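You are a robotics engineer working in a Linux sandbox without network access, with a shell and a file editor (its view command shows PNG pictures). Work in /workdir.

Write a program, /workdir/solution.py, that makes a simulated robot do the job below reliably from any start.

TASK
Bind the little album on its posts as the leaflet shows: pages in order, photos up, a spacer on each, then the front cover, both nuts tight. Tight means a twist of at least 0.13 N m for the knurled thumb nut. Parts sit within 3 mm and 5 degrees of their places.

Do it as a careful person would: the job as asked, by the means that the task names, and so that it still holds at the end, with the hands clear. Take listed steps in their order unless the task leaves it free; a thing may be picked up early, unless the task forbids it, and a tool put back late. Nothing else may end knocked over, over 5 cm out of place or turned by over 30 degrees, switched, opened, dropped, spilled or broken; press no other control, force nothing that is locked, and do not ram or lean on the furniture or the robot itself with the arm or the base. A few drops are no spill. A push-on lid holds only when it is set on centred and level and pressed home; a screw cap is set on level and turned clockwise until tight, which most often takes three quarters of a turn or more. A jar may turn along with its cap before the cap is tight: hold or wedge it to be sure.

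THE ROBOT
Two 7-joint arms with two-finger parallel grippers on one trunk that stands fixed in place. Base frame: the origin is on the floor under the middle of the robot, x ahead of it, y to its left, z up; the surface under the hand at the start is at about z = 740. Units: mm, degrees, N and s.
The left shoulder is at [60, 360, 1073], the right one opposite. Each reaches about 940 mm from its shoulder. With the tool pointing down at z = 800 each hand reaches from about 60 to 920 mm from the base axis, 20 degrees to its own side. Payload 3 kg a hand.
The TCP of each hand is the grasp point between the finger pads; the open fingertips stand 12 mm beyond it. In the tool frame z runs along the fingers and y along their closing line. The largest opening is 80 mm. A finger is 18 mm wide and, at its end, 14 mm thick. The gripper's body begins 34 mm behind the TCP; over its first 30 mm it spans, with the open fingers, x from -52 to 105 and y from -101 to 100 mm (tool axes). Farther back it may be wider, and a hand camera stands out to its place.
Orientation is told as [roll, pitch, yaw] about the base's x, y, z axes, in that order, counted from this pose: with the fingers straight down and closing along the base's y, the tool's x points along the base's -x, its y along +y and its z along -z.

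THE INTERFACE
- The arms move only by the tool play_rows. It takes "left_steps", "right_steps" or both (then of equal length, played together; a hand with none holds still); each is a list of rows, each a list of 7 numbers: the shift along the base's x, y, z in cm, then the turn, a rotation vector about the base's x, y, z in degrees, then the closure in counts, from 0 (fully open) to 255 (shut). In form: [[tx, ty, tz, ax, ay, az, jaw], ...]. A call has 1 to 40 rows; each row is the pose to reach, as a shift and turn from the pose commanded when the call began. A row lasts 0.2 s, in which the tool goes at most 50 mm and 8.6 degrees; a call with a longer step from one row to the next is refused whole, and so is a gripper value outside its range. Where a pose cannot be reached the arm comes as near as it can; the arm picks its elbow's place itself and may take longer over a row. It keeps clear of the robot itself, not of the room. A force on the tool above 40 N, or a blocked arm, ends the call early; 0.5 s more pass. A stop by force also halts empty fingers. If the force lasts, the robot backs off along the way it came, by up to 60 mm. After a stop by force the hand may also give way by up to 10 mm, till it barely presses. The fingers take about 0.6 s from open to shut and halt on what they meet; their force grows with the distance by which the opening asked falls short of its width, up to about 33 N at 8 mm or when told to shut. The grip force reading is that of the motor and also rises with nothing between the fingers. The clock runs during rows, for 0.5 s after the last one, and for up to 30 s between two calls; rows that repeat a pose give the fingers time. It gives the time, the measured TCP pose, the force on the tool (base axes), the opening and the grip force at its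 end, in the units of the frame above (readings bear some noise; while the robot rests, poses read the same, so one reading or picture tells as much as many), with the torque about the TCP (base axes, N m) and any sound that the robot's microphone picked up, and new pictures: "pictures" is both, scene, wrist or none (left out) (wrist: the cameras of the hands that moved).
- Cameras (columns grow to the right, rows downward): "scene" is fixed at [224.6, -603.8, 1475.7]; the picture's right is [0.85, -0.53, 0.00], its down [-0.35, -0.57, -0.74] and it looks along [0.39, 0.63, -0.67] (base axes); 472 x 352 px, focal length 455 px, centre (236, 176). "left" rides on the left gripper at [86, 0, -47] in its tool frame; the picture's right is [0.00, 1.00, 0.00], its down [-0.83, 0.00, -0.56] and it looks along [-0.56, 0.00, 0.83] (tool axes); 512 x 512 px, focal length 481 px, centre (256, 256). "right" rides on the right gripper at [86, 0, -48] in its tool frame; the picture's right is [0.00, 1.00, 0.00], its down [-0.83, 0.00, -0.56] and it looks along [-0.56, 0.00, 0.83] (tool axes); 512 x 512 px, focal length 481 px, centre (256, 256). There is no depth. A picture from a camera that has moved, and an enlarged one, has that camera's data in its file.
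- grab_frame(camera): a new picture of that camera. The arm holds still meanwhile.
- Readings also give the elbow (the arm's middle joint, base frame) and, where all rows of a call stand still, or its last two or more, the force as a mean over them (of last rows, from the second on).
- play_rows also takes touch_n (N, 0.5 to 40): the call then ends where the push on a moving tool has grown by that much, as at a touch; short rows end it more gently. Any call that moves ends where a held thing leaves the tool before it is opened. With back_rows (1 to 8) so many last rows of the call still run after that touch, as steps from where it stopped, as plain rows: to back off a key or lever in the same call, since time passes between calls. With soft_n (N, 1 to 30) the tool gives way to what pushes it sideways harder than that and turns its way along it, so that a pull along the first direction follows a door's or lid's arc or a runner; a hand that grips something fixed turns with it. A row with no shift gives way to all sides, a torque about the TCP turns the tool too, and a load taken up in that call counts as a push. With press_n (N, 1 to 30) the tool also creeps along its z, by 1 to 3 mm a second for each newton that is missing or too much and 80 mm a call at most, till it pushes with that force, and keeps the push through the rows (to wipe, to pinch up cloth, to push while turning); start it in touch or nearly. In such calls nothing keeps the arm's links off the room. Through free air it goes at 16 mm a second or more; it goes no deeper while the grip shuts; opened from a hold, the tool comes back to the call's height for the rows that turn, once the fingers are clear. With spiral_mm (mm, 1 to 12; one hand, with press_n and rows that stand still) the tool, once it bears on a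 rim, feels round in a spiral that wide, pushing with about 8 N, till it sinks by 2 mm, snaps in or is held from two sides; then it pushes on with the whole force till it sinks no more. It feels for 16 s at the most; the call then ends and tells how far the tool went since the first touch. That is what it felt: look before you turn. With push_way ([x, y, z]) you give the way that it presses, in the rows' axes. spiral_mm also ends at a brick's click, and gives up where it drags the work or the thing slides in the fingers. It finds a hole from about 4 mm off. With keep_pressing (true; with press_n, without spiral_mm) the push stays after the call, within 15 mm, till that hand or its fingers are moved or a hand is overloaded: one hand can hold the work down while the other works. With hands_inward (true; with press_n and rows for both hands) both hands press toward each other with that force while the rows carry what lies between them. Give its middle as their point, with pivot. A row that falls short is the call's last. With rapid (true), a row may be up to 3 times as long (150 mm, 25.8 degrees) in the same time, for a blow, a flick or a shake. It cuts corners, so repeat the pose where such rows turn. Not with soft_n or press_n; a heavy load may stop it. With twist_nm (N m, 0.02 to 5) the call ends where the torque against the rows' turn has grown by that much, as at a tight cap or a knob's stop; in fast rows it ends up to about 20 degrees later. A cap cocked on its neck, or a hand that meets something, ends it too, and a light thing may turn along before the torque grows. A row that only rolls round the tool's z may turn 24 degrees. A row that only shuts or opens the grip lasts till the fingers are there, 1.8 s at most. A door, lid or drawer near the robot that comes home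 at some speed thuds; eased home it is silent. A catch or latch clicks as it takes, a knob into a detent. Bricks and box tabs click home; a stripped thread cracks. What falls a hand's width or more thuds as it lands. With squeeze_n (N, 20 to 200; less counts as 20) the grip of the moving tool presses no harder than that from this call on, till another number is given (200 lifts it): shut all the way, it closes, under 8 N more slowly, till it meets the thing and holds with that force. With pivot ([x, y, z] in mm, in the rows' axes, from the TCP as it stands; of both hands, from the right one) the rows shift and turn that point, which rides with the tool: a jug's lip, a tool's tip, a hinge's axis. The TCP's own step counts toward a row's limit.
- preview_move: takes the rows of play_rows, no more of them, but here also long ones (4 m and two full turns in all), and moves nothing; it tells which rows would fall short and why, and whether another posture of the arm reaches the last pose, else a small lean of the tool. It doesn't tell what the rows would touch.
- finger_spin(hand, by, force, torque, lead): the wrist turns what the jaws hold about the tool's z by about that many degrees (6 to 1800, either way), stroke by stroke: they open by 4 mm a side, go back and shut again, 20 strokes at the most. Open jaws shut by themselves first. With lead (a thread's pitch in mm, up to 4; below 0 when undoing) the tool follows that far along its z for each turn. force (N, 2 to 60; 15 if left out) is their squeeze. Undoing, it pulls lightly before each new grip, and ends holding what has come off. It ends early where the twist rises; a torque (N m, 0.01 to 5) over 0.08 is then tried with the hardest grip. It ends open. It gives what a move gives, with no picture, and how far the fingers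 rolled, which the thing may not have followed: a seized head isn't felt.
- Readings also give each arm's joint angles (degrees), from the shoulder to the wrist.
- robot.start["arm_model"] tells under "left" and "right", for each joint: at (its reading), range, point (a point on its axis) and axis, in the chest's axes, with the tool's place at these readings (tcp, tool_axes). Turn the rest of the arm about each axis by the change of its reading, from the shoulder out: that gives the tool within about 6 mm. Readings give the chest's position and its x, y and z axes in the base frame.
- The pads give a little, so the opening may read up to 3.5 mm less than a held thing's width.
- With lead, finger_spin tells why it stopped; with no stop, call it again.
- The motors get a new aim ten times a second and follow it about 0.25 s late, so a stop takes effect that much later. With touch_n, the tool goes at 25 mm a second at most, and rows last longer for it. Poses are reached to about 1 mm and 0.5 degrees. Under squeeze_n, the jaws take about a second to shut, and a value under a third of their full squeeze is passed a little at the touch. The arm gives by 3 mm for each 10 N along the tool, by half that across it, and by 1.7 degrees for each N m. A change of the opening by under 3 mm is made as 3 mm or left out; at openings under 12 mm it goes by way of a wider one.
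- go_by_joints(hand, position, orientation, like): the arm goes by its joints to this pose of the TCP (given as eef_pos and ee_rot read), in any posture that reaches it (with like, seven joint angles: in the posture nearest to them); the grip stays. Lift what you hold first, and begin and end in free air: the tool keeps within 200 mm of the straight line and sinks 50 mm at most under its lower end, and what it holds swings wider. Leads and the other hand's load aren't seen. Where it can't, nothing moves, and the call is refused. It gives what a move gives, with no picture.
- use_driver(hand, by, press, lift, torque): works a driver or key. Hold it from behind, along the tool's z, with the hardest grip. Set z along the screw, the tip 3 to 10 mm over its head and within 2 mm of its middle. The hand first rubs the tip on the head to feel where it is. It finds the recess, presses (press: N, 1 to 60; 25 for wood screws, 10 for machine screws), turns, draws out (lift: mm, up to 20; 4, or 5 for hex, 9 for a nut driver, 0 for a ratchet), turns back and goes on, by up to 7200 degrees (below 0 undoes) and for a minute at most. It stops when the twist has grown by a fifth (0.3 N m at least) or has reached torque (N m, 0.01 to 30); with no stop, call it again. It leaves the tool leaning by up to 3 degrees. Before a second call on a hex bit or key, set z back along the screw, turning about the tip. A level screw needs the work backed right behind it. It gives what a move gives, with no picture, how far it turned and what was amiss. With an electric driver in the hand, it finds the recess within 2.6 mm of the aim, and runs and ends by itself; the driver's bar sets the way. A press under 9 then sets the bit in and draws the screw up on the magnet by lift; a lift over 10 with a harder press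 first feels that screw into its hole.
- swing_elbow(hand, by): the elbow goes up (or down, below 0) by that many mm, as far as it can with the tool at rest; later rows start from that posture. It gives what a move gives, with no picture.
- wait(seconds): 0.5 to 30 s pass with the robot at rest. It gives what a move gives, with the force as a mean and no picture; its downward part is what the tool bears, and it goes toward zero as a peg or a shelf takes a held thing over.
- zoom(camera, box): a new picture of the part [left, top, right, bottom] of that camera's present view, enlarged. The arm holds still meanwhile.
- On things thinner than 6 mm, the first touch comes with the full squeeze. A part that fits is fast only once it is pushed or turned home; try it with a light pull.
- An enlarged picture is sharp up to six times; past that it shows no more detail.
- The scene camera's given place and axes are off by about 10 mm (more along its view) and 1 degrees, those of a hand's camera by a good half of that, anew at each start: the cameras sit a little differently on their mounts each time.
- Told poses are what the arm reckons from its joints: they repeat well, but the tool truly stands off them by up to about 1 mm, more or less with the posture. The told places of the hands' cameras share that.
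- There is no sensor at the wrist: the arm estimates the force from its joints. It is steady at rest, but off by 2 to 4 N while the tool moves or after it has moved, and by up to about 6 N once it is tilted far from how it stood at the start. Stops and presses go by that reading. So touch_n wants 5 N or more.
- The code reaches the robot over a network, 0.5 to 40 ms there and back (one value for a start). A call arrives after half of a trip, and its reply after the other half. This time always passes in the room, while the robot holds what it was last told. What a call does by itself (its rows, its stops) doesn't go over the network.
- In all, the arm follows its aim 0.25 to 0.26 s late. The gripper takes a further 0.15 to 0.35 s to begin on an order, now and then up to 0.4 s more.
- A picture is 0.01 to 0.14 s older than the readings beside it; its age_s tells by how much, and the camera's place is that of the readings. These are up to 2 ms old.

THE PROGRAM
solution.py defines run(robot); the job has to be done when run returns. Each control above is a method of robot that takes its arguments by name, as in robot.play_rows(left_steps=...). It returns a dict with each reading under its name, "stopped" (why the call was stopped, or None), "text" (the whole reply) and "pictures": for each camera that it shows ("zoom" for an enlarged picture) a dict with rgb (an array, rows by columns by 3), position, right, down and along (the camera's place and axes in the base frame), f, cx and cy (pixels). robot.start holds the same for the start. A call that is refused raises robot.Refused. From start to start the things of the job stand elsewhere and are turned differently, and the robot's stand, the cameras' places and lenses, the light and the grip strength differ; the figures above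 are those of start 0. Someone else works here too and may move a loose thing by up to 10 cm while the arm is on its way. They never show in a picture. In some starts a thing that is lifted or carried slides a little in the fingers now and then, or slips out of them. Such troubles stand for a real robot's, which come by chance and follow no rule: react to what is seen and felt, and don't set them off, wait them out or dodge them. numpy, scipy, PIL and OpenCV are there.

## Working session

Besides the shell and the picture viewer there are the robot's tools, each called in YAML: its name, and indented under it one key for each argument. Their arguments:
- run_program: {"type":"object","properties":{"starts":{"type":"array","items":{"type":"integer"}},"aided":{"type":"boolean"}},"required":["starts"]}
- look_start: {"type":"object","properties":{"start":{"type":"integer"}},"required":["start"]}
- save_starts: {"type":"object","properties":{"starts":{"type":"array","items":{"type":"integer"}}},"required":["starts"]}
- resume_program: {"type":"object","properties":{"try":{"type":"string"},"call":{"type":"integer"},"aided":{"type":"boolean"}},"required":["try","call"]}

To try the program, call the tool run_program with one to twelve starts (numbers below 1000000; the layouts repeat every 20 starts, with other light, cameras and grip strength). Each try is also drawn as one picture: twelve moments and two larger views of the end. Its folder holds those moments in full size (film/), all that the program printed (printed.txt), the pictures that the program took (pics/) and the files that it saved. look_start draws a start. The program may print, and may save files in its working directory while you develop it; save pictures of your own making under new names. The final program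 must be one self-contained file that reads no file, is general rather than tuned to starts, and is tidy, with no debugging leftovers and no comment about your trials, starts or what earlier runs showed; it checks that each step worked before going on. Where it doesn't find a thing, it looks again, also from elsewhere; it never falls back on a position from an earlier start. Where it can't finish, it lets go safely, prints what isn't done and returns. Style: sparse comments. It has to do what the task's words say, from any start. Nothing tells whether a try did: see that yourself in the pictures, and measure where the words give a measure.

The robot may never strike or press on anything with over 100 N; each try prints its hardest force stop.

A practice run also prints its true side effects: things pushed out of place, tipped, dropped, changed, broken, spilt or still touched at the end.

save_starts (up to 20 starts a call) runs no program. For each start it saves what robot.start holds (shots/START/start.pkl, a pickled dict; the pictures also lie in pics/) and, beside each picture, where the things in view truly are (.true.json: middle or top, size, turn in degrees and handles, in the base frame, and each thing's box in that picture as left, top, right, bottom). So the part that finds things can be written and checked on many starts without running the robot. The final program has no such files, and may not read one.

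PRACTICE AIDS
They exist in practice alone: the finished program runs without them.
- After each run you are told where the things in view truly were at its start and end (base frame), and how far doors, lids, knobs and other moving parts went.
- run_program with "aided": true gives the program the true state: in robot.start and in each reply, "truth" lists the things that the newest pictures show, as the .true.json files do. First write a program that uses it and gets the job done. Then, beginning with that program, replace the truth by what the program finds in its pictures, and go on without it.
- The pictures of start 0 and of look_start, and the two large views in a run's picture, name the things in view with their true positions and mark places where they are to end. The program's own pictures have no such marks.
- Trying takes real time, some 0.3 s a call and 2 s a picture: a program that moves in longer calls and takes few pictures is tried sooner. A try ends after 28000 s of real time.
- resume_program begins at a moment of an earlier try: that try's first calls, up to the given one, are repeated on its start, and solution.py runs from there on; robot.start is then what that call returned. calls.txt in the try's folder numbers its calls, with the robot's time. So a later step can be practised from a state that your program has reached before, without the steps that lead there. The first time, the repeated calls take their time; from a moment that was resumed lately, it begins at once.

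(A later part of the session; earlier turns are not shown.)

```bash
cd /workdir; sed -n 1,430p dev/p3_job.py
```

```text
BOARD_Z, REST_HIGH, JIG_HIGH = 754.0, 10.0, 12.0
PITCH, TIGHT, SQUEEZE = 0.8, 0.13, 30
EASY = 6.0
COUNTS = {**dict.fromkeys(PAGES + ('cover', 'back'), 1), 'spacer': 5, 'nut': 2}
NAMES = {'cover': 'front cover', 'back': 'back cover', 'spacer': 'spacer', 'nut': 'nut'}


class Trouble(Exception):
    pass


class Part:
    def __init__(self, kind, T):
        self.kind, self.T, self.sure = kind, T, False

    def grasp(self, G):
        """The tool's pose for a grip. Where the part slopes across its width, the hand stays upright."""
        return upright(self.T, self.kind) @ G


def upright(T, kind):
    """A part's pose, rolled level about its length and lowered to its lower edge."""
    slope = np.arctan2(T[2, 1], T[2, 2])
    return moved(T @ pose(R=turn([1, 0, 0], -np.degrees(slope))), -abs(np.sin(slope)) * width_of(kind) / 2 * UP)


def name_of(kind):
    return NAMES.get(kind.split()[0], kind.split()[0] + ' page')


def level(T, z=None):
    return pose([T[0, 3], T[1, 3], T[2, 3] if z is None else z], turn(UP, heading(T)))


def slab(T, x, y, z, step=4.0):
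    """Points all over a rectangle of a frame."""
    gx, gy = (np.linspace(a, b, int((b - a) / step) + 2) for a, b in (x, y))
    return apply(T, np.stack(np.meshgrid(gx, gy, [z]), -1).reshape(-1, 3))


def shape_of(part):
    a, b = length_of(part.kind) / 2, width_of(part.kind) / 2
    top = thickness_of(part.kind)
    photos = [slab(part.T, (-70, 70), (-26, 7), top + PHOTO)] if part.kind in PAGES else []
    return np.concatenate([slab(part.T, (-a, a), (-b, b), z) for z in (0, top)] + photos)


def room_under(tool, narrow, wide, points, floor):
    """How far the hand could sink before it meets points or floor, the jaws anywhere between two widths."""
    Q = apply(inv(tool), points)
    a, b = narrow / 2, wide / 2
    boxes = [(-52, 105, -101, 101, -34)]
    for half, y0, y1, z in ((9, a, b + 14, TIPS), (13, a + 2, b + 32, -8)):
        boxes += [(-half, half, y0, y1, z), (-half, half, -y1, -y0, z)]
    room = np.inf
    for x0, x1, y0, y1, z in boxes:
        under = (Q[:, 0] > x0 - 2) & (Q[:, 0] < x1 + 2) & (Q[:, 1] > y0 - 2) & (Q[:, 1] < y1 + 2)
        corners = apply(tool, [(x, y, z) for x in (x0, x1) for y in (y0, y1)])
        room = min(room, Q[under, 2].min(initial=np.inf) - z, corners[:, 2].min() - floor)
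    return room


def grip_pose(kind, along, spin, lean, cant, under):
    """The tool in a part's frame. It leans about its closing line and cants about the part's length."""
    R = turn([1, 0, 0], cant) @ turn(UP, spin) @ turn([0, 1, 0], lean) @ DOWN
    t = thickness_of(kind)
    return pose(np.array([along, 0, t / 2]) - (TIPS - under - t / 2) * R[:, 2], R)


@functools.cache
def grips_for(kind):
    """All ways to hold a part, the plainest first, as (cost, tool in the part's frame, whether it is deep)."""
    if kind == 'nut':
        options = [(0, spin, lean, 0, under, 0.4 * (-under - 2)) for spin in range(0, 360, 15)
                   for lean in (0, 8, -8, 16, -16) for under in (-2, -4)]
    else:
        depths = {8: 0, 6: 1, 4: 2.5, 2: 4, 0.5: 6, -0.6: 8}
        alongs = (0, 17, -17, 54, -54) if kind == 'spacer' else (0, 15, -15, 30, -30, 45, -45, 58, -58)
        options = [(along, spin, lean, cant, under, depths[under]) for along in alongs for spin in (0, 180)
                   for lean in (0, 6, -6, 12, -12, 18, -18, 26, -26) for cant in (0, 2.5, -2.5, 5, -5) for under in depths
                   if under - width_of(kind) / 2 * np.sin(np.radians(abs(cant))) > -0.7]
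    grips = []
    for along, spin, lean, cant, under, cost in options:
        G = grip_pose(kind, along, spin, lean, cant, under)
        in_view = LENGTH / 2 - along * G[0, 0]
        cost += 0.03 * abs(along) + 0.12 * abs(lean) + 0.5 * abs(cant) + 0.08 * max(0, 55 - in_view)
        grips.append((cost, G, kind == 'nut' or under > 1))
    return sorted(grips, key=lambda grip: grip[0])


class Job:
    def __init__(self, robot):
        self.robot = robot
        self.arms = [Arm(robot, hand) for hand in ('right', 'left')]
        self.parts, self.rests = [], []
        self.album, self.height = None, thickness_of('back')
        self.active, self.target, self.held = None, None, None
        self.stack, self.doubt = ['back'], False

    # Moving

    def move(self, arm, *targets, **options):
        stop = arm.go(*targets, **options)
        if stop:
            raise Trouble(f'the {arm.hand} arm stopped: {stop[:110]}')

    def travel(self, arm, T, **options):
        """Goes to a pose over the top of everything on the board, with the other arm out of the way."""
        if self.active is not arm:
            for other in self.arms:
                if other is not arm:
                    self.park(other)
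            self.active = arm
        self.cross(arm, T, **options)

    def cross(self, arm, T, **options):
        high = arm.floor + 95
        way = [moved(X, (high - X[2, 3]) * UP) for X in (arm.aim, T) if X[2, 3] < high]
        stop = arm.go(*way, T, **options)
        if stop and stop != SHORT:
            raise Trouble(f'the {arm.hand} arm stopped: {stop[:110]}')

    def park(self, arm):
        T = pose([430, 470 * arm.side, 1060], attitude(0))
        if np.abs(arm.aim - T).max() > 0.1:
            self.cross(arm, T)

    def home_in(self, arm, target, holes, close):
        """Comes down to a pose, and again with a corrected aim while the holes (tool frame) are off."""
        aim = target
        for _ in range(5):
            self.move(arm, moved(aim, 6 * UP), speed=10, hold=0)
            self.move(arm, aim, speed=3)
            miss = np.linalg.norm((apply(arm.tool, holes) - apply(target, holes))[:, :2], axis=1).max()
            if miss < close:
                break
            aim = aim @ twist(0.5 * untwist(inv(arm.tool) @ target))
        log('  home', _, miss)

    # Looking

    def overview(self, arm, x, y):
        self.travel(arm, pose([x, y, 1130], attitude(0, (0, 12))))
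        view = arm.look()
        dump('over', view)
        if arm.grey is None:
            arm.grey = view.grey
        return view

    def sightings(self, view, kinds, centre, half, floor):
        found = []
        for kind in kinds:
            z = floor + (0 if kind == 'nut' else REST_HIGH)
            for score, T in spot_parts(view, kind, centre, half, z, COUNTS[kind] + 1, 2.0 if kind == 'nut' else 3.0):
                if kind == 'nut':
                    T, fit = fit_part([view], kind, T, (6, 6, 1, 0.1, 0.1, 0.1), (5, 3, 1.5, 1.0))
                else:
                    T, fit = fit_part([view], kind, T, (8, 8, 8, 3, 3, 8), (7, 4, 2.5, 1.6, 1.0))
                if score > 0.55 and fit > 0.6:
                    found.append((score + fit, Part(kind, T)))
        return found

    def note(self, sightings):
        """Takes the best sightings as the loose parts. A part that was not seen is still reckoned where it was."""
        fresh = [part for _, part in sorted(sightings, key=lambda s: (s[1].kind == 'nut', -s[0]))]
        old, self.parts = self.parts, []
        for part in fresh + old:
            others = self.parts + [Part('back', self.album)] if self.album is not None else self.parts
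            taken = False
            for other in others:
                x, y, _ = np.abs(apply(inv(other.T), part.T[:3, 3]))
                if part.kind == 'nut' or other.kind == 'back':
                    taken |= x < length_of(other.kind) / 2 + 5 and y < width_of(other.kind) / 2 + 5
                elif other.kind == part.kind:
                    taken |= x < 60 and y < width_of(other.kind) / 2 + 5 and abs(other.T[:3, 0] @ part.T[:3, 0]) > 0.97
            have = sum(other.kind.split()[0] == part.kind.split()[0] for other in self.parts)
            if not taken and have + self.stack.count(part.kind.split()[0]) < COUNTS[part.kind.split()[0]]:
                self.parts.append(part)

    def survey(self, shift=(0, 0)):
        """Looks over the whole board for the parts that are still loose."""
        right, left = self.arms
        kinds = [kind for kind in COUNTS if self.stack.count(kind) < COUNTS[kind]] + ['back'] * (self.album is None)
        spots = [(left, 520, 200), (right, 520, -360), (right, 520, -80)]
        if self.album is not None:
            x, y = self.album[:2, 3] + [-130, 0]
            spots = [(left, x, y + 270), (left if y > -50 else right, x, y), (right, x, y - 270)]
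        found = []
        for arm, x, y in spots:
            view = self.overview(arm, x + shift[0], y + shift[1])
            found += self.sightings(view, kinds, view.hit(view.c + [0, -30], arm.floor), 270, arm.floor)
        backs = [s for s in found if s[1].kind == 'back']
        if backs:
            self.album = level(max(backs, key=lambda s: s[0])[1].T, BOARD_Z + JIG_HIGH)
        self.note([s for s in found if s[1].kind != 'back'])
        log('parts', [(p.kind, *p.T[:3, 3].round().astype(int).tolist()) for p in self.parts])

    def read_leaflet(self, arm):
        x, y = self.album[:2, 3]
        for back, aside in ((60, 0), (90, -50), (90, 50), (20, 0)):
            self.travel(arm, arm.within_reach(pose([x - back, y + aside, 1120], attitude(0, (0, -20)))))
            view = arm.look()
            dump('leaflet', view, album=self.album)
            order = page_order(view, self.album[:3, 3] + [210, 0, 0])
            if order:
                return order
        raise Trouble('the leaflet could not be read')

    def calibrate(self, arm):
        """Finds how the camera sits on the hand, and the board's height, by looking at the parts from several sides."""
        pages = [part for part in self.parts if width_of(part.kind) > 30]
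        page = min(pages, key=lambda part: np.linalg.norm(part.T[:2, 3] - [620, 250 * arm.side]))
        x, y = page.T[:2, 3]
        own = -90 * arm.side
        views = []
        for yaw, back, high, pitch in ((0, -55, 170, 25), (0, -5, 140, 0), (-0.7 * own, 10, 135, 0), (own, 15, 135, 0)):
            self.travel(arm, pose([x, y, arm.floor + high] + attitude(yaw)[:, 0] * back, attitude(yaw, (0, pitch))), hold=2)
            views.append(arm.look())
        seen = []
        for view in views:
            for part in self.parts:
                if part.kind != 'nut' and view.shows(view.px(apply(part.T, outline(part.kind)[0]))).mean() > 0.45:
                    T, fit = fit_part([view], part.kind, part.T, (12, 12, 8, 1.5, 1.5, 3), COARSE, (35, 35, 15, 0, 0, 4))
                    if fit > 0.75:
                        seen.append((part, part_edges(view, part.kind, T, 0.7)))
        parts = list({part: 0 for part, _ in seen})

        def place(part, x):
            i = 6 + 4 * parts.index(part)
            return pose(part.T[:3, 3] + x[i:i + 3], turn(UP, heading(part.T) + x[i + 3]))

        def residuals(x):
            for view in views:
                view.set_fix(twist(x[:6]))
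            return np.concatenate([e.misfit(place(part, x)) for part, e in seen]), np.concatenate([e.w for _, e in seen])

        sigma = np.r_[8, 8, 8, 1, 1, 1, [20, 20, 20, 5] * len(parts)]
        x0 = solve(residuals, np.zeros(len(sigma)), sigma, 30, 4)[0]
        x, spread = solve(lambda v: residuals(x0 + v), -x0, sigma, 1.2)
        x = x + x0
        r = residuals(x)[0]
        arm.fix = twist(x[:6])
        arm.floor = np.median([place(part, x)[2, 3] for part in parts]) - REST_HIGH
        log('calib', arm.hand, x[:6], spread[:3], np.median(np.abs(r)), len(seen), arm.floor)
        self.feel_board(arm, page)

    def feel_board(self, arm, page):
        """Feels the board with the fingertips beside a page, and corrects the camera's height by that."""
        arm.jaw = arm.counts(80)
        if not self.locate(arm, page):
            return
        flip = 180 * (arm.side * page.T[1, 0] > 0)
        T = level(page.T, arm.floor) @ grip_pose(page.kind, 0, flip, 0, 0, 0)
        if not arm.reaches(T) or room_under(T, 80, 80, self.obstacles(arm, page), arm.floor - 8) < 6:
            return
        felt = []
        for _ in range(4):
            self.move(arm, moved(T, 18 * UP), moved(T, 5 * UP), speed=10)
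            if arm.go(moved(T, -7 * UP), speed=1, touch_n=6):
                felt.append(arm.tool[2, 3] - TIPS - 0.4 - arm.floor)
            if len(felt) > 1 and abs(felt[-1] - felt[-2]) < 0.6:
                error = np.mean(felt[-2:])
                arm.fix = pose(-error * MOUNT[arm.hand][2, :3]) @ arm.fix
                arm.floor += error
                break
        log('  felt', np.array(felt), arm.floor)
        self.move(arm, moved(T, 30 * UP), speed=10)

    def find_posts(self, arm):
        """Measures the album by its posts, with the hand turned as it is when it brings a part."""
        def stand(yaw, eye):
            R = attitude(yaw)
            return arm.within_reach(pose(eye - R @ (MOUNT[arm.hand] @ arm.fix)[:3, 3], R))

        def look(T):
            self.travel(arm, T, hold=2)
            view = arm.look()
            dump('posts', view)
            return view

        def fit_posts(views, T, reaches):
            return refine(lambda X, reach: [post_edges(v, X, self.height, reach) for v in views], T,
                          (5, 5, 0.01, 0.01, 0.01, 2), reaches)

        T = level(self.album, arm.floor + JIG_HIGH)
        if all(other.album is None for other in self.arms):
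            view = look(stand(0, T[:3, 3] + [-95, 0, 175]))
            T = fit_part([view], 'back', T, (12, 12, 0.1, 0.01, 0.01, 3), COARSE, (30, 30, 0, 0, 0, 5))[0]
            T = max((fit_posts([view], T @ pose(R=turn(UP, a)), (3, 1.6, 1.0)) for a in (0, 180)), key=lambda f: f[1])[0]
        end = arm.side * np.sign(T[1, 0])
        for away in (88, 100, 76):
            stands = [stand(heading(T) + 90 + 90 * end, apply(T, [end * away, y, POST_TOP + 97])) for y in (22, -18)]
            if tilt(stands[0]) > 24:
                return
            found, fit = fit_posts([look(X) for X in stands], T, (5, 3, 1.6, 1.0, 0.7))
            log('album', arm.hand, found[:3, 3], heading(found), fit, tilt(stands[0]))
            if fit > 0.4:
                self.album = arm.album = found
                return
        raise Trouble('the posts are not in sight')

    def locate(self, arm, part, reaches=COARSE):
        """Looks at a part from where the arm is, and says whether it lies about where it was."""
        view = arm.look()
        dump('loc_' + part.kind, view, T=part.T)
        if part.kind == 'nut':
            T, fit = fit_part([view], 'nut', level(part.T), (8, 8, 0.1, 0.1, 0.1, 0.1), reaches, (35, 35, 0, 0, 0, 0))
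        else:
            T, fit = fit_part([view], part.kind, part.T, (8, 8, 5, 3, 3, 8), reaches, (35, 35, 8, 0, 0, 25))
        log('  loc', part.kind, T[:3, 3], heading(T), tilt(T), fit)
        if fit > 0.55:
            part.T = level(T) if tilt(T) < 2.5 else T
            for rest in self.rests:
                if rest.kind == part.kind and not rest.sure and np.linalg.norm(rest.T[:3, 3] - T[:3, 3]) < 8:
                    rest.T, rest.sure = level(T), True
        return fit > 0.55

    def in_hand(self, arm, part):
        """The pose of the held part in the tool's frame."""
        kind, name = part.kind, name_of(part.kind)
        if abs(arm.width + 1.0 - width_of(kind)) > 3.5:
            raise Trouble(f'the {name} is not in the fingers')
        view = arm.look()
        dump('held_' + kind, view, H=self.held)
        T0 = view.tool @ self.held
        if kind == 'nut':
            T, fit = fit_part([view], kind, T0, (2, 2, 0.7, 3, 3, 0.1), (4, 2.5, 1.5, 1.0), (8, 0.5, 6, 0, 0, 0))
        else:
            roll = np.degrees(np.arcsin(abs(self.held[2, 1])))
            T, fit = fit_part([view], kind, T0, (6, 1, 3, 0.7 + 0.2 * roll, 4, 0.3), FINE, (35, 0.5, 9, 1 + roll, 25, 0.5))
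        log('  held', untwist(inv(T0) @ T), fit, arm.width)
        if fit < 0.4:
            raise Trouble(f'the {name} is not seen well in the fingers')
        self.held = inv(view.tool) @ T
        if np.abs(untwist(inv(T0) @ T))[[0, 4]].max() > 10:
            raise Trouble(f'the {name} slid in the fingers')
        return self.held

    # Planning

    def obstacles(self, arm, skip=None):
        """Points on the album, the loose parts, their rests and the space where the leaflet stands."""
        A = level(self.album, arm.floor + JIG_HIGH)
        points = [slab(A, (-83, 83), (-38, 38), 4), slab(A, (-74, 74), (-29, 29), self.height)]
        points += [slab(A, (x - 3, x + 3), (17, 23), POST_TOP) for x in (-HOLE_X, HOLE_X)]
        points += [shape_of(part) for part in self.parts if part is not skip]
        for rest in self.rests:
            y = 13 if rest.kind == 'spacer' else 21
            points += [slab(level(rest.T, arm.floor), (x - 4, x + 4), (-y, y), REST_HIGH) for x in (-35, 35)]
        points += [slab(pose(A[:3, 3] + [165, 0, 0], turn([0, 1, 0], -63)), (-10, 280), (-270, 270), 0, 12)]
        return np.concatenate(points)

    def seats(self, arm, kind, post=None):
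        """The poses in which a part may end on the stack."""
        if kind == 'nut':
            return [arm.album @ pose([post, hole_y('back'), POST_TOP - 5], turn(UP, a)) for a in range(0, 360, 30)]
        return [arm.album @ pose([0, hole_y('back') - hole_y(kind), self.height], turn(UP, a))
                for a in ((0, 180) if kind == 'spacer' else (0,))]

    @staticmethod
    def strain(arm, T):
        """How awkward a tool pose is; infinite out of reach."""
        if not arm.reaches(T):
            return np.inf
        stretch, roll = arm.posture(T)
        return 0.004 * max(0, -T[1, 3] * arm.side) + 0.004 * abs(roll - 45) + 0.01 * max(0, stretch - 680)

    def best_seat(self, arm, seats, G, start):
        """The cost of the best seat and its number. The camera is to be on the arm's own side."""
        costs = []
        for T in seats:
            X = T @ G
            turned = 1 - arm.side * X[1, 0]
            if len(seats) > 2 or turned < 1:
                costs.append(self.strain(arm, X) + turned + 0.6 * (1 - X[:3, 0] @ start[:3, 0]))
            else:
                costs.append(np.inf)
        return min(costs), int(np.argmin(costs))

    def plan(self, part, post=None, bound=np.inf, direct=True, arms=None, skip=None):
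        """The best (cost, arm, grip) that takes a part, and if direct also brings it to the album."""
        best = (bound, None, None)
        size, frame = width_of(part.kind), part.grasp(np.eye(4))
        for arm in arms or self.arms:
            if direct and (arm.album is None or abs(part.T[2, 1]) > 0.06):
                continue
            points = self.obstacles(arm, skip or part)
            points = points[np.linalg.norm(points - part.T[:3, 3], axis=1) < 230]
            seats = self.seats(arm, part.kind, post) if direct else None
            for cost, G, deep in grips_for(part.kind):
                if cost >= best[0]:
                    break
                T = frame @ G
                cost += self.strain(arm, T) if deep or not direct else np.inf
                if cost < best[0] and direct:
                    cost += self.best_seat(arm, seats, G, T)[0]
                if cost < best[0] and room_under(T, size + 4, size + 12, points, arm.floor) > 0.3:
                    best = (cost, arm, G)
        return best

    def places(self, arm, part):
        """The poses in which a part can lie on a free pair of rests."""
        others = [shape_of(other) for other in self.parts if other is not part]
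        rests = [rest for rest in self.rests if rest.sure and width_of(rest.kind) >= width_of(part.kind) and
                 all(np.any(np.abs(apply(inv(rest.T), P))[:, :2] > [80, width_of(part.kind) / 2 + 22], axis=1).all()
                     for P in others)]
        return [level(rest.T, arm.floor + REST_HIGH) @ pose(R=turn(UP, flip)) for rest in rests for flip in (0, 180)]

    def relay(self, part, bound):
        """The best (cost, arm, grip, place) that brings a part to free rests, from where it can go to the album."""
        best = (bound, None, None, None)
        size = width_of(part.kind)
        for arm in self.arms:
            taking, _, G = self.plan(part, bound=best[0] - 3, direct=False, arms=[arm])
            points = self.obstacles(arm, part)
            for T in self.places(arm, part) if G is not None else ():
                cost = 3 + taking + self.strain(arm, T @ G) + 0.004 * np.linalg.norm(T[:3, 3] - part.T[:3, 3])
                cost += 0.3 * (1 - T[:3, 0] @ part.T[:3, 0])
                if cost < best[0] and room_under(T @ G, size + 4, size + 10, points, arm.floor) > 0.3:
                    onward, other, _ = self.plan(Part(part.kind, T), bound=best[0] - cost, skip=part)
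                    if other:
                        best = (cost + onward, arm, G, T)
        return best

    def straddle(self, part):
        """An arm and a pose, in the part's frame, from which the farther finger can draw the end of a far part in."""
        size = width_of(part.kind)
        arm = min(self.arms, key=lambda arm: np.linalg.norm(arm.shoulder - part.T[:3, 3]))
```

```bash
cd /workdir; sed -n 431,840p dev/p3_job.py
```

```text
        points = self.obstacles(arm, part)
        for skew in (0, 10, -10, 15, -15, 20, -20):
            span = size / np.cos(np.radians(skew)) + 18 * abs(np.tan(np.radians(skew)))
            for _, G, _ in grips_for(part.kind):
                if abs(G[2, 1]) < 0.05 and (abs(G[0, 3]) > 40 or part.kind == 'nut'):
                    T = part.grasp(pose(G[:3, 3], turn(UP, skew) @ G[:3, :3]))
                    way = T[:3, 1] * np.sign(T[:3, 1] @ (arm.shoulder - T[:3, 3]))
                    T = moved(T, (38 - span / 2) * way)
                    if arm.reaches(T) and room_under(T, size + 4, 80, points, arm.floor) > 0.5:
                        return arm, inv(part.grasp(np.eye(4))) @ T
        return None, None

    # Handling

    def approach(self, arm, part, G, opening):
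        """Brings the open fingers down around a part. Stays above it, and says so, if it lies otherwise than planned."""
        name, planned, self.target = name_of(part.kind), part.T, part
        arm.jaw = arm.counts(opening)
        self.travel(arm, arm.within_reach(moved(part.grasp(G), 100 * UP + 6 * part.grasp(G)[:3, 0])))
        for height in (20, 0):
            if not self.locate(arm, part):
                raise Trouble(f'the {name} is not where it was')
            T = part.grasp(G)
            if not arm.reaches(T, -3) or np.abs(untwist(inv(planned) @ part.T)).max() > 4:
                return False
            if height:
                self.move(arm, moved(T, height * UP))
        T = moved(T, max(0, 0.3 - room_under(T, opening, opening, np.empty((0, 3)), arm.floor)) * UP)
        if arm.go(T, speed=6, touch_n=8) and arm.tool[2, 3] > T[2, 3] + 2.5:
            raise Trouble(f'the fingers met something beside the {name}')
        return True

    def draw_in(self, arm, part):
        way = arm.aim[:3, 1] * [1, 1, 0] * np.sign(arm.aim[:3, 1] @ (arm.shoulder - arm.aim[:3, 3]))
        arm.go(moved(arm.aim, 14 * way), speed=3, touch_n=10)
        arm.set_jaw(width_of(part.kind) + 6)
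        arm.set_jaw(80)
        self.move(arm, moved(arm.aim, 15 * UP), arm.within_reach(moved(arm.aim, 100 * UP)), speed=20)
        if not self.locate(arm, part):
            raise Trouble(f'the {name_of(part.kind)} is not where it was drawn to')

    def pick(self, arm, part):
        """Shuts the fingers on a part and lifts it."""
        arm.set_jaw(0, 5, squeeze_n=200)
        self.held = inv(arm.tool) @ part.T
        self.in_hand(arm, part)
        self.move(arm, moved(arm.aim, 12 * UP), speed=6, hold=0)

    def let_go(self, arm, kind):
        arm.set_jaw(width_of(kind) + 10)
        self.held = None
        self.move(arm, moved(arm.aim, 15 * UP), moved(arm.aim, 75 * UP), speed=25)

    def carry(self, arm, part, T):
        """Brings the tool with a held part to a pose, as low over the board as the things on it allow."""
        points, shape, size = self.obstacles(arm, part), shape_of(Part(part.kind, self.held)), width_of(part.kind)
        path = [arm.aim] + arm.line(arm.aim, T, 14, 7)
        need = []
        for X in path:
            P = apply(X, shape)
            near = cKDTree(P[:, :2]).query(points[:, :2], distance_upper_bound=16)[0] < np.inf
            need.append(max(points[near, 2].max(initial=arm.floor + REST_HIGH) + 13 - P[:, 2].min(),
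                            6 - room_under(X, size, size, points, arm.floor), 0))
        i = np.arange(len(path))
        lifts = (np.minimum(need, 110) - 12 * np.abs(i[:, None] - i)).max(1)
        path = [moved(X, lift * UP) for X, lift in zip(path, lifts)]
        stop = arm.play(arm.line(arm.aim, path[0], 14) + path[1:] + arm.line(path[-1], T, 14) + [T])
        if stop:
            raise Trouble(f'the {arm.hand} arm stopped: {stop[:110]}')

    def set_down(self, arm, part, T, look=True):
        def steady():
            return inv(arm.tool) @ upright(arm.tool @ self.held, part.kind) if abs(self.held[2, 1]) > 0.11 else self.held

        self.carry(arm, part, moved(T, 15 * UP) @ inv(steady()))
        if look:
            self.in_hand(arm, part)
        end = moved(T, 0.5 * UP) @ inv(steady())
        room = room_under(end, width_of(part.kind), width_of(part.kind) + 10, self.obstacles(arm, part), arm.floor)
        arm.go(moved(end, np.clip(0.5 - room, 0, 15) * UP), speed=4, touch_n=6)
        part.T = T
        self.let_go(arm, part.kind)

    def thread(self, arm, part):
        """Lowers a held page, spacer or cover over both posts and lets it go just above the stack."""
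        kind = part.kind
        seats = self.seats(arm, kind)
        seat = seats[self.best_seat(arm, seats, inv(self.held), arm.aim)[1]]
        tips = moved(seat, (POST_TOP - self.height) * UP)
        holes = [(x, hole_y(kind), 0) for x in (-HOLE_X, HOLE_X)]
        self.carry(arm, part, moved(tips, 14 * UP) @ inv(self.held))
        for _ in range(3):
            H = self.in_hand(arm, part)
            self.home_in(arm, moved(tips, 2.5 * UP) @ inv(H), apply(H, holes), 0.45)
            end = seat @ inv(H)
            under = arm.album[2, 3] + self.height + PHOTO * (kind == 'spacer')
            posts = apply(arm.album, [(x, hole_y('back'), POST_TOP) for x in (-HOLE_X, HOLE_X)])
            drop = max(0, 1.0 - room_under(end, width_of(kind), width_of(kind) + 10, posts, under))
            way = POST_TOP + 2.5 - self.height - drop
            start = arm.aim
            stop = arm.go(moved(start, -min(way, 10) * UP), speed=2.5, touch_n=8)
            slid = np.abs(apply(self.in_hand(arm, part), holes) - apply(H, holes)).max()
            log('  enter', stop and stop[:60], slid, drop, arm.force)
            if not stop and slid < 2:
                stop = way > 10 and arm.go(moved(start, -way * UP), speed=5, touch_n=12)
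                left = (arm.tool @ self.held)[2, 3] - seat[2, 3]
                log('  down', stop and stop[:60], left, arm.force)
                if left < drop + 4:
                    break
            self.move(arm, moved(start, 10 * UP), speed=8)
        else:
            self.doubt = True
            raise Trouble(f'the {name_of(kind)} does not go on the posts')
        self.let_go(arm, kind)
        part.T = seat
        view = arm.look()
        dump('seat_' + kind, view, T=seat)
        T, fit = fit_part([view], kind, seat, (2, 2, 3, 2, 2, 2), FINE, (2, 2, 6, 5, 3, 1))
        log('  seat', untwist(inv(seat) @ T), fit)
        if fit < 0.4 or not self.seated(seat, T):
            raise Trouble(f'the {name_of(kind)} is not seen flat on the stack')

    @staticmethod
    def seated(seat, T):
        off = np.abs(untwist(inv(seat) @ T))
        return off[:2].max() < 2.5 and off[2] < 3 and off[3:].max() < 4

    def set_nut(self, arm, part, post):
        seats = self.seats(arm, 'nut', post)
        seat = seats[self.best_seat(arm, seats, inv(self.held), arm.aim)[1]]
        tip = moved(seat, 5 * UP)
        self.carry(arm, part, moved(tip, 14 * UP) @ inv(self.held))
        for _ in range(3):
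            H = self.in_hand(arm, part)
            self.home_in(arm, moved(tip, 2.5 * UP) @ inv(H), H[None, :3, 3], 0.3)
            start = arm.aim
            stop = arm.go(moved(start, -10 * UP), speed=1.5, touch_n=6)
            depth = tip[2, 3] - (arm.tool @ H)[2, 3]
            log('  nut on', stop and stop[:60], depth, arm.force)
            if depth > 3:
                break
            self.move(arm, moved(start, 10 * UP), speed=8)
        else:
            self.doubt = True
            raise Trouble('the nut does not go on its post')
        arm.set_jaw(2 * NUT_R + 12)
        self.held = None
        part.T = self.nut_on_post(arm, seat)

    def nut_on_post(self, arm, T):
        view = arm.look()
        dump('nutpost', view, T=T)
        T, fit = fit_part([view], 'nut', T, (0.5, 0.5, 4, 0.5, 0.5, 0.1), (5, 3, 1.5, 1.0))
        log('  nut at', apply(inv(arm.album), T[:3, 3]), fit)
        if fit < 0.5:
            raise Trouble('the nut is not on its post')
        return level(T)

    def strokes_for(self, arm, T):
        """The longest stroke round a nut that the arm reaches with little lean: its middle, the lean and its half."""
        own = -90 * arm.side
        for lean, half in ((0, 60), (0, 45), (3, 45), (6, 45), (9, 40), (12, 40), (15, 30), (18, 30)):
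            for yaw in sorted(range(-180, 180, 10), key=lambda yaw: abs(wrap(yaw - own * 0.3))):
                for signed in (lean, -lean):
                    G = grip_pose('nut', 0, yaw, signed, 0, -3.5)
                    if all(arm.reaches(pose(T[:3, 3], turn(UP, a)) @ G, 3) for a in np.linspace(-half, half, 7)):
                        return G, half
        raise Trouble('the nut cannot be turned from here')

    def stroke(self, arm, T, G, half, jaw=0, feel=False):
        """One clockwise stroke. Feeling, it goes in small steps and gives the twist at each."""
        def arc(a, b, step):
            return [pose(T[:3, 3], turn(UP, x)) @ G for x in np.linspace(a, b, int(abs(a - b) / step) + 2)]

        arm.jaw = arm.counts(2 * NUT_R + 12)
        stop = arm.play(arc(-half, half, 8) + arc(half, half, 8)) or arm.set_jaw(jaw, 3, squeeze_n=SQUEEZE)
        if jaw == 0 and abs(arm.width + 1.5 - 2 * NUT_R) > 3:
            raise Trouble('the nut is not in the fingers')
        twists = []
        for rows in [[X] for X in arc(half, -half, 5)[1:]] if feel else [arc(half, -half, 8)[1:] + arc(-half, -half, 8)]:
            stop = stop or arm.play(rows)
            twists.append(arm.reply[arm.hand + '_torque'][2])
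        force = arm.force
        stop = stop or arm.set_jaw(2 * NUT_R + 12, 2)
        log('    stroke', jaw, np.mean(twists), np.std(twists), force, stop)
        if stop:
            raise Trouble(f'the {arm.hand} arm stopped: {stop[:110]}')
        return np.array(twists)

    def tighten(self, arm, T):
        """Runs a nut down, and turns on till the twist, a mean over many readings, is well past tight."""
        T = self.nut_on_post(arm, T)
        G, half = self.strokes_for(arm, T)
        log('  strokes', half, G[:3, 0], G[:3, 2], arm.posture(pose(T[:3, 3]) @ G))
        advance = PITCH * half / 180
        self.move(arm, moved(arm.aim, 25 * UP), pose(T[:3, 3] + 25 * UP, turn(UP, -half)) @ G)
        self.move(arm, moved(arm.aim, -25 * UP), speed=6)
        for _ in range(6):
            T = self.nut_on_post(arm, T)
            gap = T[2, 3] - arm.album[2, 3] - self.height
            if gap < 1.6:
                break
            for _ in range(int(min(gap - 1.0, 2.5) / advance) + 1):
                self.stroke(arm, T, G, half)
                T = moved(T, -advance * UP)
        idle = np.concatenate([self.stroke(arm, T, G, half, jaw=2 * NUT_R + 12, feel=True) for _ in range(2)])
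        twists = []
        for _ in range(int(5 / advance)):
            felt = self.stroke(arm, T, G, half, feel=True) - idle.mean()
            twists = twists + [felt] if felt.mean() > 0.1 else []
            if len(twists) > 2:
                felt = np.concatenate(twists[1:])
                log('  twist', felt.mean(), felt.std(), len(felt))
                if felt.mean() - 2 * np.hypot(felt.std() / len(felt) ** 0.5, idle.std() / len(idle) ** 0.5) > TIGHT:
                    break
                if len(twists) > 5 and felt.mean() > TIGHT:
                    break
        else:
            raise Trouble('the nut does not get tight')
        T = self.nut_on_post(arm, T)
        self.let_go(arm, 'nut')

    def fetch(self, kind, post=None):
        """Picks a part of this kind so that it can go to the album, after drawing it in or handing it on if need be."""
        for _ in range(12):
            parts = [part for part in self.parts if part.kind == kind]
            if not parts:
                raise Trouble(f'no {name_of(kind)} is in sight')
            cost, arm, G, place, part = 25, None, None, None, min(parts, key=lambda part: part.T[0, 3])
            for other in parts:
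                option = self.plan(other, post, cost)
                if option[1]:
                    (cost, arm, G), part = option, other
            for other in parts if cost > EASY and kind != 'nut' else ():
                option = self.relay(other, cost)
                if option[1]:
                    (cost, arm, G, place), part = option, other
            if arm is None:
                arm, G = self.straddle(part)
                if arm is None:
                    raise Trouble(f'the {name_of(kind)} is out of reach')
                log(kind, arm.hand, 'draw in', cost, G[:3, 3], G[:3, 2], G[:3, 1])
                if self.approach(arm, part, G, 80):
                    self.draw_in(arm, part)
                continue
            log(kind, arm.hand, 'relay %s' % place[:2, 3] if place is not None else '', cost, G[:3, 3], G[:3, 2], 't', arm.reply['t'])
            if self.approach(arm, part, G, width_of(kind) + 12):
                self.pick(arm, part)
                if place is None:
                    return arm, part
                self.set_down(arm, part, place)
        raise Trouble(f'the {name_of(kind)} could not be picked up')

    # Recovering

    def put_back(self, arm, part):
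        """Lays a held part on the nearest free rests, or else where it was taken from."""
        here = arm.tool @ self.held
        if np.linalg.norm((here - self.album)[:2, 3]) < 110:
            self.move(arm, moved(arm.aim, max(0, self.album[2, 3] + POST_TOP + 14 - here[2, 3]) * UP), speed=8)
        places = [T for T in self.places(arm, part) if part.kind != 'nut' and arm.reaches(T @ inv(self.held))]
        T = min(places, default=level(part.T),
                key=lambda T: np.linalg.norm((T - here)[:3, 3]) + 150 * (1 - T[:3, 0] @ here[:3, 0]))
        self.set_down(arm, part, T, look=False)

    def free_hand(self):
        """Leaves the working hand empty, open and above everything. Says whether a part was laid down."""
        arm, part, laid = self.active, self.target, False
        if self.held is not None and arm.width > 2.5:
            try:
                self.put_back(arm, part)
                laid = True
            except Trouble:
                pass
        if self.held is not None:
            part.T = level(arm.tool @ self.held, arm.floor)
            self.held = None
        if part is not None and arm.width < width_of(part.kind) + 8:
            arm.set_jaw(width_of(part.kind) + 10)
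        arm.go(arm.within_reach(moved(arm.aim, max(0, arm.floor + 110 - arm.aim[2, 3]) * UP)), speed=15)
        return laid

    def look_round(self, spot):
        """Three pictures of a spot on the board, from different sides."""
        arm = min(self.arms, key=lambda arm: np.linalg.norm(arm.shoulder[:2] - spot[:2]) - 40 * (arm is self.active))
        arm.jaw = arm.counts(80)
        views = []
        for yaw in (0, -60, 60):
            R = attitude(yaw)
            self.travel(arm, arm.within_reach(pose([spot[0], spot[1], arm.floor + 230] + 60 * R[:, 0], R)), hold=2)
            views.append(arm.look())
            dump('round', views[-1], spot=spot)
        return arm, views

    def search(self, part):
        """Looks for a part in any pose around where it was last known. Says whether it was found."""
        arm, views = self.look_round(part.T[:3, 3])
        kind = part.kind.split()[0]
        known = [other.T for other in self.parts if other is not part and other.kind == kind]
        best = (0.0, None, None)
        for face in [kind] + [UNDERSIDE[kind]] * (kind in UNDERSIDE):
            seeds = [T for _, T in spot_parts(views[0], face, part.T[:3, 3], 150, arm.floor + 5, 3, 3.0, 0.12)]
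            for seed in seeds + [level(part.T, arm.floor + 5)]:
                if kind == 'nut':
                    starts = hunt(views, face, level(seed, arm.floor + 20), (25, 25, 22, 0, 0, 0), 3000, 2)
                else:
                    starts = hunt(views, face, level(seed, arm.floor + 28), (35, 35, 30, 55, 45, 180), 12000, 4)
                for score, T in starts:
                    if all(np.linalg.norm((T - other)[:3, 3]) > 12 for other in known) and score + 1 > best[0]:
                        sigma = (5, 5, 5, 0.1, 0.1, 0.1) if kind == 'nut' else (8, 8, 8, 8, 8, 8)
                        T, fit = fit_part(views, face, T, sigma, COARSE)
                        if fit > 0.45 and score > 0.4 and score + fit > best[0]:
                            best = (score + fit, face, T)
        if best[1]:
            part.kind, part.T = best[1:]
            log('  found', part.kind, part.T[:3, 3], heading(part.T), tilt(part.T), best[0])
        return best[1] is not None

    def on_posts(self, part, post):
        """Whether a part's holes are round the posts."""
        xs = (post,) if part.kind == 'nut' else (-HOLE_X, HOLE_X)
        holes = apply(inv(self.album) @ part.T, [(0 if part.kind == 'nut' else x, hole_y(part.kind), 0) for x in xs])
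        off = np.abs(holes[np.argsort(holes[:, 0])] - [(x, hole_y('back'), 0) for x in xs])
        facing = part.kind in ('spacer', 'nut') or part.T[:3, 0] @ self.album[:3, 0] > 0
        return facing and off[:, :2].max() < 3 and off[:, 2].max() < POST_TOP - 1.5

    def recover(self, kind, post, attempt):
        """Finds out where things are after a mishap. Gives the part if it has come to sit on the posts."""
        laid, part = self.free_hand(), self.target
        if self.doubt:
            self.doubt = False
            self.find_posts(self.active)
        if laid:
            return None
        if part is not None and self.search(part):
            if part.kind == kind and self.on_posts(part, post):
                return part
            if attempt < 2:
                return None
        elif part is not None:
            self.parts.remove(part)
        self.survey([(0, 0), (60, 70), (-60, -70)][attempt % 3])
        return None

    # The job

    def add(self, kind, post=None):
        """Puts the next part on the posts, and tries again after a mishap."""
        for attempt in range(8):
            self.target = None
            try:
                arm, part = self.fetch(kind, post)
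                if kind == 'nut':
                    self.set_nut(arm, part, post)
                else:
                    self.thread(arm, part)
                break
            except Trouble as trouble:
                print(f'Trying again: {trouble}.')
                log('TROUBLE', trouble)
                postmortem(self)
                part = self.recover(kind, post, attempt)
                if part:
                    break
        else:
            raise Trouble(f'the {name_of(kind)} could not be put on')
        self.parts.remove(part)
        self.stack.append(kind)
        self.height += thickness_of(kind) * (kind != 'nut')
        self.target = None
        return part

    def bind(self):
        for shift in ((0, 0), (80, 70), (-80, -70)):
            self.survey(shift)
            if self.album is not None and len(self.parts) > 8:
                break
        else:
            raise Trouble('the album or its parts are not in sight')
        near, far = sorted(self.arms, key=lambda arm: np.linalg.norm(arm.shoulder - self.album[:3, 3]))
        pages = self.read_leaflet(self.arms[0])
        for arm in self.arms:
            self.calibrate(arm)
        self.survey()
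        self.rests = [Part(part.kind, level(part.T, near.floor + REST_HIGH)) for part in self.parts if part.kind != 'nut']
        for arm in (near, far):
            self.find_posts(arm)
        for kind in [kind for page in pages for kind in (page, 'spacer')] + ['cover']:
            self.add(kind)
        for post in (-HOLE_X, HOLE_X):
            nut = self.add('nut', post)
            self.tighten(self.active, nut.T)


def run(robot):
    job = Job(robot)
    try:
        job.bind()
        print('The album is bound.')
    except Trouble as trouble:
        print('Not done:', trouble)
        log('FAIL', trouble)
    for arm in job.arms:
        job.park(arm)
```

```bash
cd /workdir; for k in 27 24; do echo == $k; grep -n "nut" runs/017_start$k/log.txt | head -3; sed -n '/^.*nut right\|nut left/,$p' runs/017_start$k/log.txt | cut -c1-200 | head -70; done
```

```text
== 27
1:[1][2][3]parts [('teal', 630, -276, 768), ('spacer', 805, -448, 762), ('spacer', 798, 247, 764), ('spacer', 798, 302, 765), ('yellow', 624, 136, 767), ('spacer', 803, -392, 764), ('red', 743, -279, 765), ('cover', 851, -276, 767), ('spacer', 609, -67, 769), ('pink', 734, 133, 766), ('green', 844, 131, 765), ('nut', 666, -42, 754), ('nut', 676, -92, 754)]
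12:[7][8][9]parts [('red', 745, -280, 762), ('spacer', 614, -69, 764), ('pink', 745, 139, 764), ('yellow', 635, 140, 765), ('spacer', 805, 254, 765), ('cover', 856, -279, 764), ('spacer', 805, -395, 762), ('teal', 635, -279, 763), ('spacer', 805, 309, 765), ('green', 852, 139, 767), ('spacer', 805, -450, 763), ('nut', 679, -34, 754), ('nut', 678, -94, 754)]
144:nut right  1.97 [-1.14 -0.31 13.92] [ 0.13  0.04 -0.99] t 561.9
nut right  1.97 [-1.14 -0.31 13.92] [ 0.13  0.04 -0.99] t 561.9
[96]  loc nut [679.51 -34.6  753.62] 0.0 0.0 0.93
[97]  loc nut [679.42 -34.39 753.66] -0.0 0.0 0.88
[98]  held [ 0.15  0.19  0.73 -0.17  0.28 -0.  ] 0.77 16.2
[99]  held [ 0.19  0.12  0.01  0.02 -0.11 -0.  ] 0.73 16.2
  home 4 0.39
  nut on stopped in row 10 (right hand): the force on the tool change 4.23 [-0.6  0.2  1.2]
[100]  nut at [-49.8   20.21  47.77] 0.88
[101]  nut at [-49.8   20.21  47.77] 0.88
  strokes 40 [-0.86 -0.49 -0.16] [ 0.14  0.08 -0.99] (699.3515450981569, -6.262484360225784)
[102]  nut at [-50.22  20.19  47.62] 0.94
    stroke 0 0.0 0.0 [-0.6  0.2 -0.4] None
    stroke 0 -0.05 0.0 [-0.7  1.  -0.4] None
    stroke 0 -0.03 0.0 [-1.2  0.4  0.5] None
    stroke 0 -0.02 0.0 [-1.4 -0.8  0.1] None
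    stroke 0 0.03 0.0 [0. 0. 1.] None
    stroke 0 -0.03 0.0 [ 0.  -0.9  0.7] None
    stroke 0 -0.13 0.0 [-0.6  1.4  0.4] None
    stroke 0 0.03 0.0 [ 0.1 -0.8  0. ] None
    stroke 0 0.05 0.0 [-0.9 -0.7  1.2] None
    stroke 0 0.07 0.0 [-1.2  1.2  0.1] None
    stroke 0 0.03 0.0 [-1.4 -0.3  0.9] None
    stroke 0 0.01 0.0 [-0.9 -0.4  0.3] None
    stroke 0 -0.2 0.0 [0.3 0.5 0.3] None
    stroke 0 -0.06 0.0 [-0.6  0.4  1.5] None
    stroke 0 0.0 0.0 [-1.  -0.3  0.2] None
[103]  nut at [-50.35  20.22  45.33] 0.93
    stroke 0 -0.01 0.0 [-1.1  0.3  0. ] None
    stroke 0 -0.15 0.0 [-0.5 -0.7  0.6] None
    stroke 0 -0.14 0.0 [-1.1 -0.2 -0.1] None
    stroke 0 0.01 0.0 [-0.2  0.2 -0.9] None
    stroke 0 -0.11 0.0 [-1.1  0.5  0.3] None
    stroke 0 -0.07 0.0 [-0.9 -0.1 -0.8] None
    stroke 0 -0.2 0.0 [-0.3  0.2  0.1] None
    stroke 0 -0.05 0.0 [-1.  -1.2  0.2] None
    stroke 0 -0.12 0.0 [ 0.6  0.7 -0.5] None
    stroke 0 0.05 0.0 [0.4 0.2 0.9] None
    stroke 0 -0.09 0.0 [ 0.6 -0.1 -0.6] None
    stroke 0 -0.1 0.0 [-0.3  0.   0.4] None
    stroke 0 0.12 0.0 [-0.4 -0.2 -0.4] None
    stroke 0 0.06 0.0 [-1.3  0.   0.3] None
[104]  nut at [-50.45  20.07  42.79] 0.82
    stroke 30.0 -0.02 0.09 [0.2 0.  0.1] None
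    stroke 30.0 -0.02 0.07 [-1.4  0.7 -0.9] None
    stroke 0 0.12 0.13 [-0.6  0.2  0.8] None
    stroke 0 0.11 0.09 [-0.3 -0.5  0.8] None
    stroke 0 0.09 0.17 [0.  1.6 0.3] None
  twist 0.12 0.13 34
    stroke 0 0.08 0.13 [-0.6 -0.1 -0.2] None
    stroke 0 0.11 0.1 [-1.7  0.4  0.5] None
    stroke 0 0.1 0.11 [-0.1  1.3  0.7] None
    stroke 0 0.13 0.13 [-1.5  3.7 -0.2] None
  twist 0.14 0.12 34
    stroke 0 0.07 0.13 [-0.5  3.1  0.5] None
    stroke 0 0.07 0.13 [1.6 3.5 1. ] None
    stroke 0 0.07 0.14 [-1.7  2.3 -0.2] None
    stroke 0 0.11 0.14 [-1.   3.7  0. ] None
    stroke 0 0.11 0.11 [-1.   3.6 -0.5] None
    stroke 0 0.08 0.13 [-0.8  3.3  0. ] None
  twist 0.12 0.12 34
    stroke 0 0.1 0.16 [-1.4  3.1 -0.8] None
  twist 0.12 0.14 51
    stroke 0 0.06 0.14 [-0.4  3.3 -0.4] None
    stroke 0 0.08 0.1 [-1.7  2.  -0.1] None
    stroke 0 0.1 0.15 [-3.   3.7  0.7] None
    stroke 0 0.1 0.11 [-0.6  4.2  1. ] None
    stroke 0 0.06 0.14 [0.6 3.3 1.3] None
    stroke 0 0.09 0.17 [-0.2  4.5  1.5] None
    stroke 0 0.04 0.16 [-3.1  2.7  1.2] None
    stroke 0 0.05 0.1 [0.  6.6 0.9] None
== 24
1:[1][2][3]parts [('yellow', 581, 37, 763), ('red', 704, -394, 755), ('spacer', 572, -182, 759), ('spacer', 751, 209, 765), ('teal', 594, -393, 756), ('cover', 816, -395, 756), ('spacer', 752, 153, 763), ('spacer', 760, -507, 762), ('pink', 691, 37, 764), ('spacer', 760, -562, 762), ('green', 810, 24, 760), ('nut', 635, -147, 754), ('nut', 635, -215, 754)]
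13:[7][8][9]parts [('spacer', 754, 155, 765), ('pink', 695, 40, 764), ('red', 695, -381, 763), ('yellow', 585, 40, 764), ('spacer', 565, -170, 764), ('spacer', 754, 210, 764), ('spacer', 755, -495, 764), ('teal', 585, -381, 765), ('cover', 802, -379, 768), ('spacer', 756, -551, 762), ('green', 805, 41, 764), ('nut', 631, -200, 754), ('nut', 630, -136, 754)]
136:nut right  0.83 [ 0.  0. 14.] [ 0.  0. -1.] t 511.0
nut right  0.83 [ 0.  0. 14.] [ 0.  0. -1.] t 511.0
[89]  loc nut [ 630.1  -205.33  753.96] 0.0 0.0 0.9
nut right  0.84 [ 0.  0. 14.] [ 0.  0. -1.] t 514.4
[90]  loc nut [ 630.13 -205.52  753.96] 0.0 0.0 0.89
[91]  loc nut [ 630.38 -205.55  753.98] -0.0 0.0 0.98
[92]  held [-0.25  0.41  0.21  0.08 -0.07 -0.  ] 1.0 15.9
[93]  held [ 0.44 -0.08 -0.29 -0.89  0.57 -0.  ] 1.0 15.9
  home 0 0.27
  nut on stopped in row 9 (right hand): the force on the tool changed 4.63 [0.7 0.6 3.5]
[94]  nut at [-50.24  20.    47.71] 0.91
[95]  nut at [-50.31  20.05  47.64] 0.87
  strokes 60 [-0.87 -0.5   0.  ] [ 0.  0. -1.] (647.891240421027, -11.005831638970164)
[96]  nut at [-50.46  19.95  47.82] 0.84
    stroke 0 0.0 0.0 [ 1.1 -1.   0.8] None
    stroke 0 -0.08 0.0 [-0.1  0.4 -0.1] None
    stroke 0 -0.19 0.0 [-1.9  3.4  0.3] None
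    stroke 0 -0.08 0.0 [-0.7  1.3  2.4] None
    stroke 0 0.1 0.0 [ 1.4 -0.8  2.8] None
    stroke 0 -0.05 0.0 [-1.6 -0.3  2.3] None
    stroke 0 0.05 0.0 [1.1 0.6 1.4] None
    stroke 0 -0.03 0.0 [ 1.7 -0.9  3.2] None
    stroke 0 0.11 0.0 [-0.6  1.5  0.1] None
    stroke 0 0.13 0.0 [ 0.1  1.2 -0.2] None
[97]  nut at [-50.52  19.88  45.12] 0.91
    stroke 0 -0.01 0.0 [0.8 2.5 1.8] None
    stroke 0 -0.07 0.0 [-1.2 -0.4  2.4] None
    stroke 0 0.09 0.0 [0.7 0.6 1.9] None
    stroke 0 0.13 0.0 [-0.8 -0.3 -0.3] None
    stroke 0 -0.04 0.0 [-0.7  0.5  1.3] None
    stroke 0 0.05 0.0 [-0.6  2.4  0.2] None
    stroke 0 -0.1 0.0 [0.8 0.1 2.5] None
    stroke 0 0.04 0.0 [-0.2  0.6  1.3] None
[98]  nut at [-50.58  19.98  43.28] 0.87
    stroke 30.0 0.03 0.1 [1.1 0.3 1.8] None
    stroke 30.0 0.03 0.09 [2.2 0.4 1.2] None
    stroke 0 0.07 0.14 [0.9 1.1 0.9] None
    stroke 0 0.13 0.09 [1.  1.5 1.4] None
    stroke 0 0.11 0.11 [-0.2  1.2  1.2] None
    stroke 0 0.13 0.08 [-0.2  0.9  0.5] None
    stroke 0 0.1 0.14 [0.7 0.  0. ] None
    stroke 0 0.09 0.12 [-1.   1.3  1.4] None
    stroke 0 0.09 0.12 [-0.6  1.   1.5] None
    stroke 0 0.07 0.13 [-0.5  0.6  0.8] None
    stroke 0 0.06 0.14 [0.1 0.2 1.5] None
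    stroke 0 0.03 0.14 [ 2.   1.1 -0.6] None
    stroke 0 0.08 0.12 [0.9 1.2 0.3] None
    stroke 0 0.05 0.14 [0.8 0.8 2.4] None
    stroke 0 0.06 0.13 [-0.5  0.8  0.7] None
    stroke 0 0.0 0.13 [0.  1.8 3.3] None
    stroke 0 0.04 0.15 [-0.4  2.4  1.3] None
    stroke 0 0.03 0.12 [0.3 2.6 0.6] None
    stroke 0 0.01 0.14 [-0.1  0.2  2. ] None
    stroke 0 0.02 0.12 [0.3 0.9 2.6] None
FAIL the nut does not get tight
```

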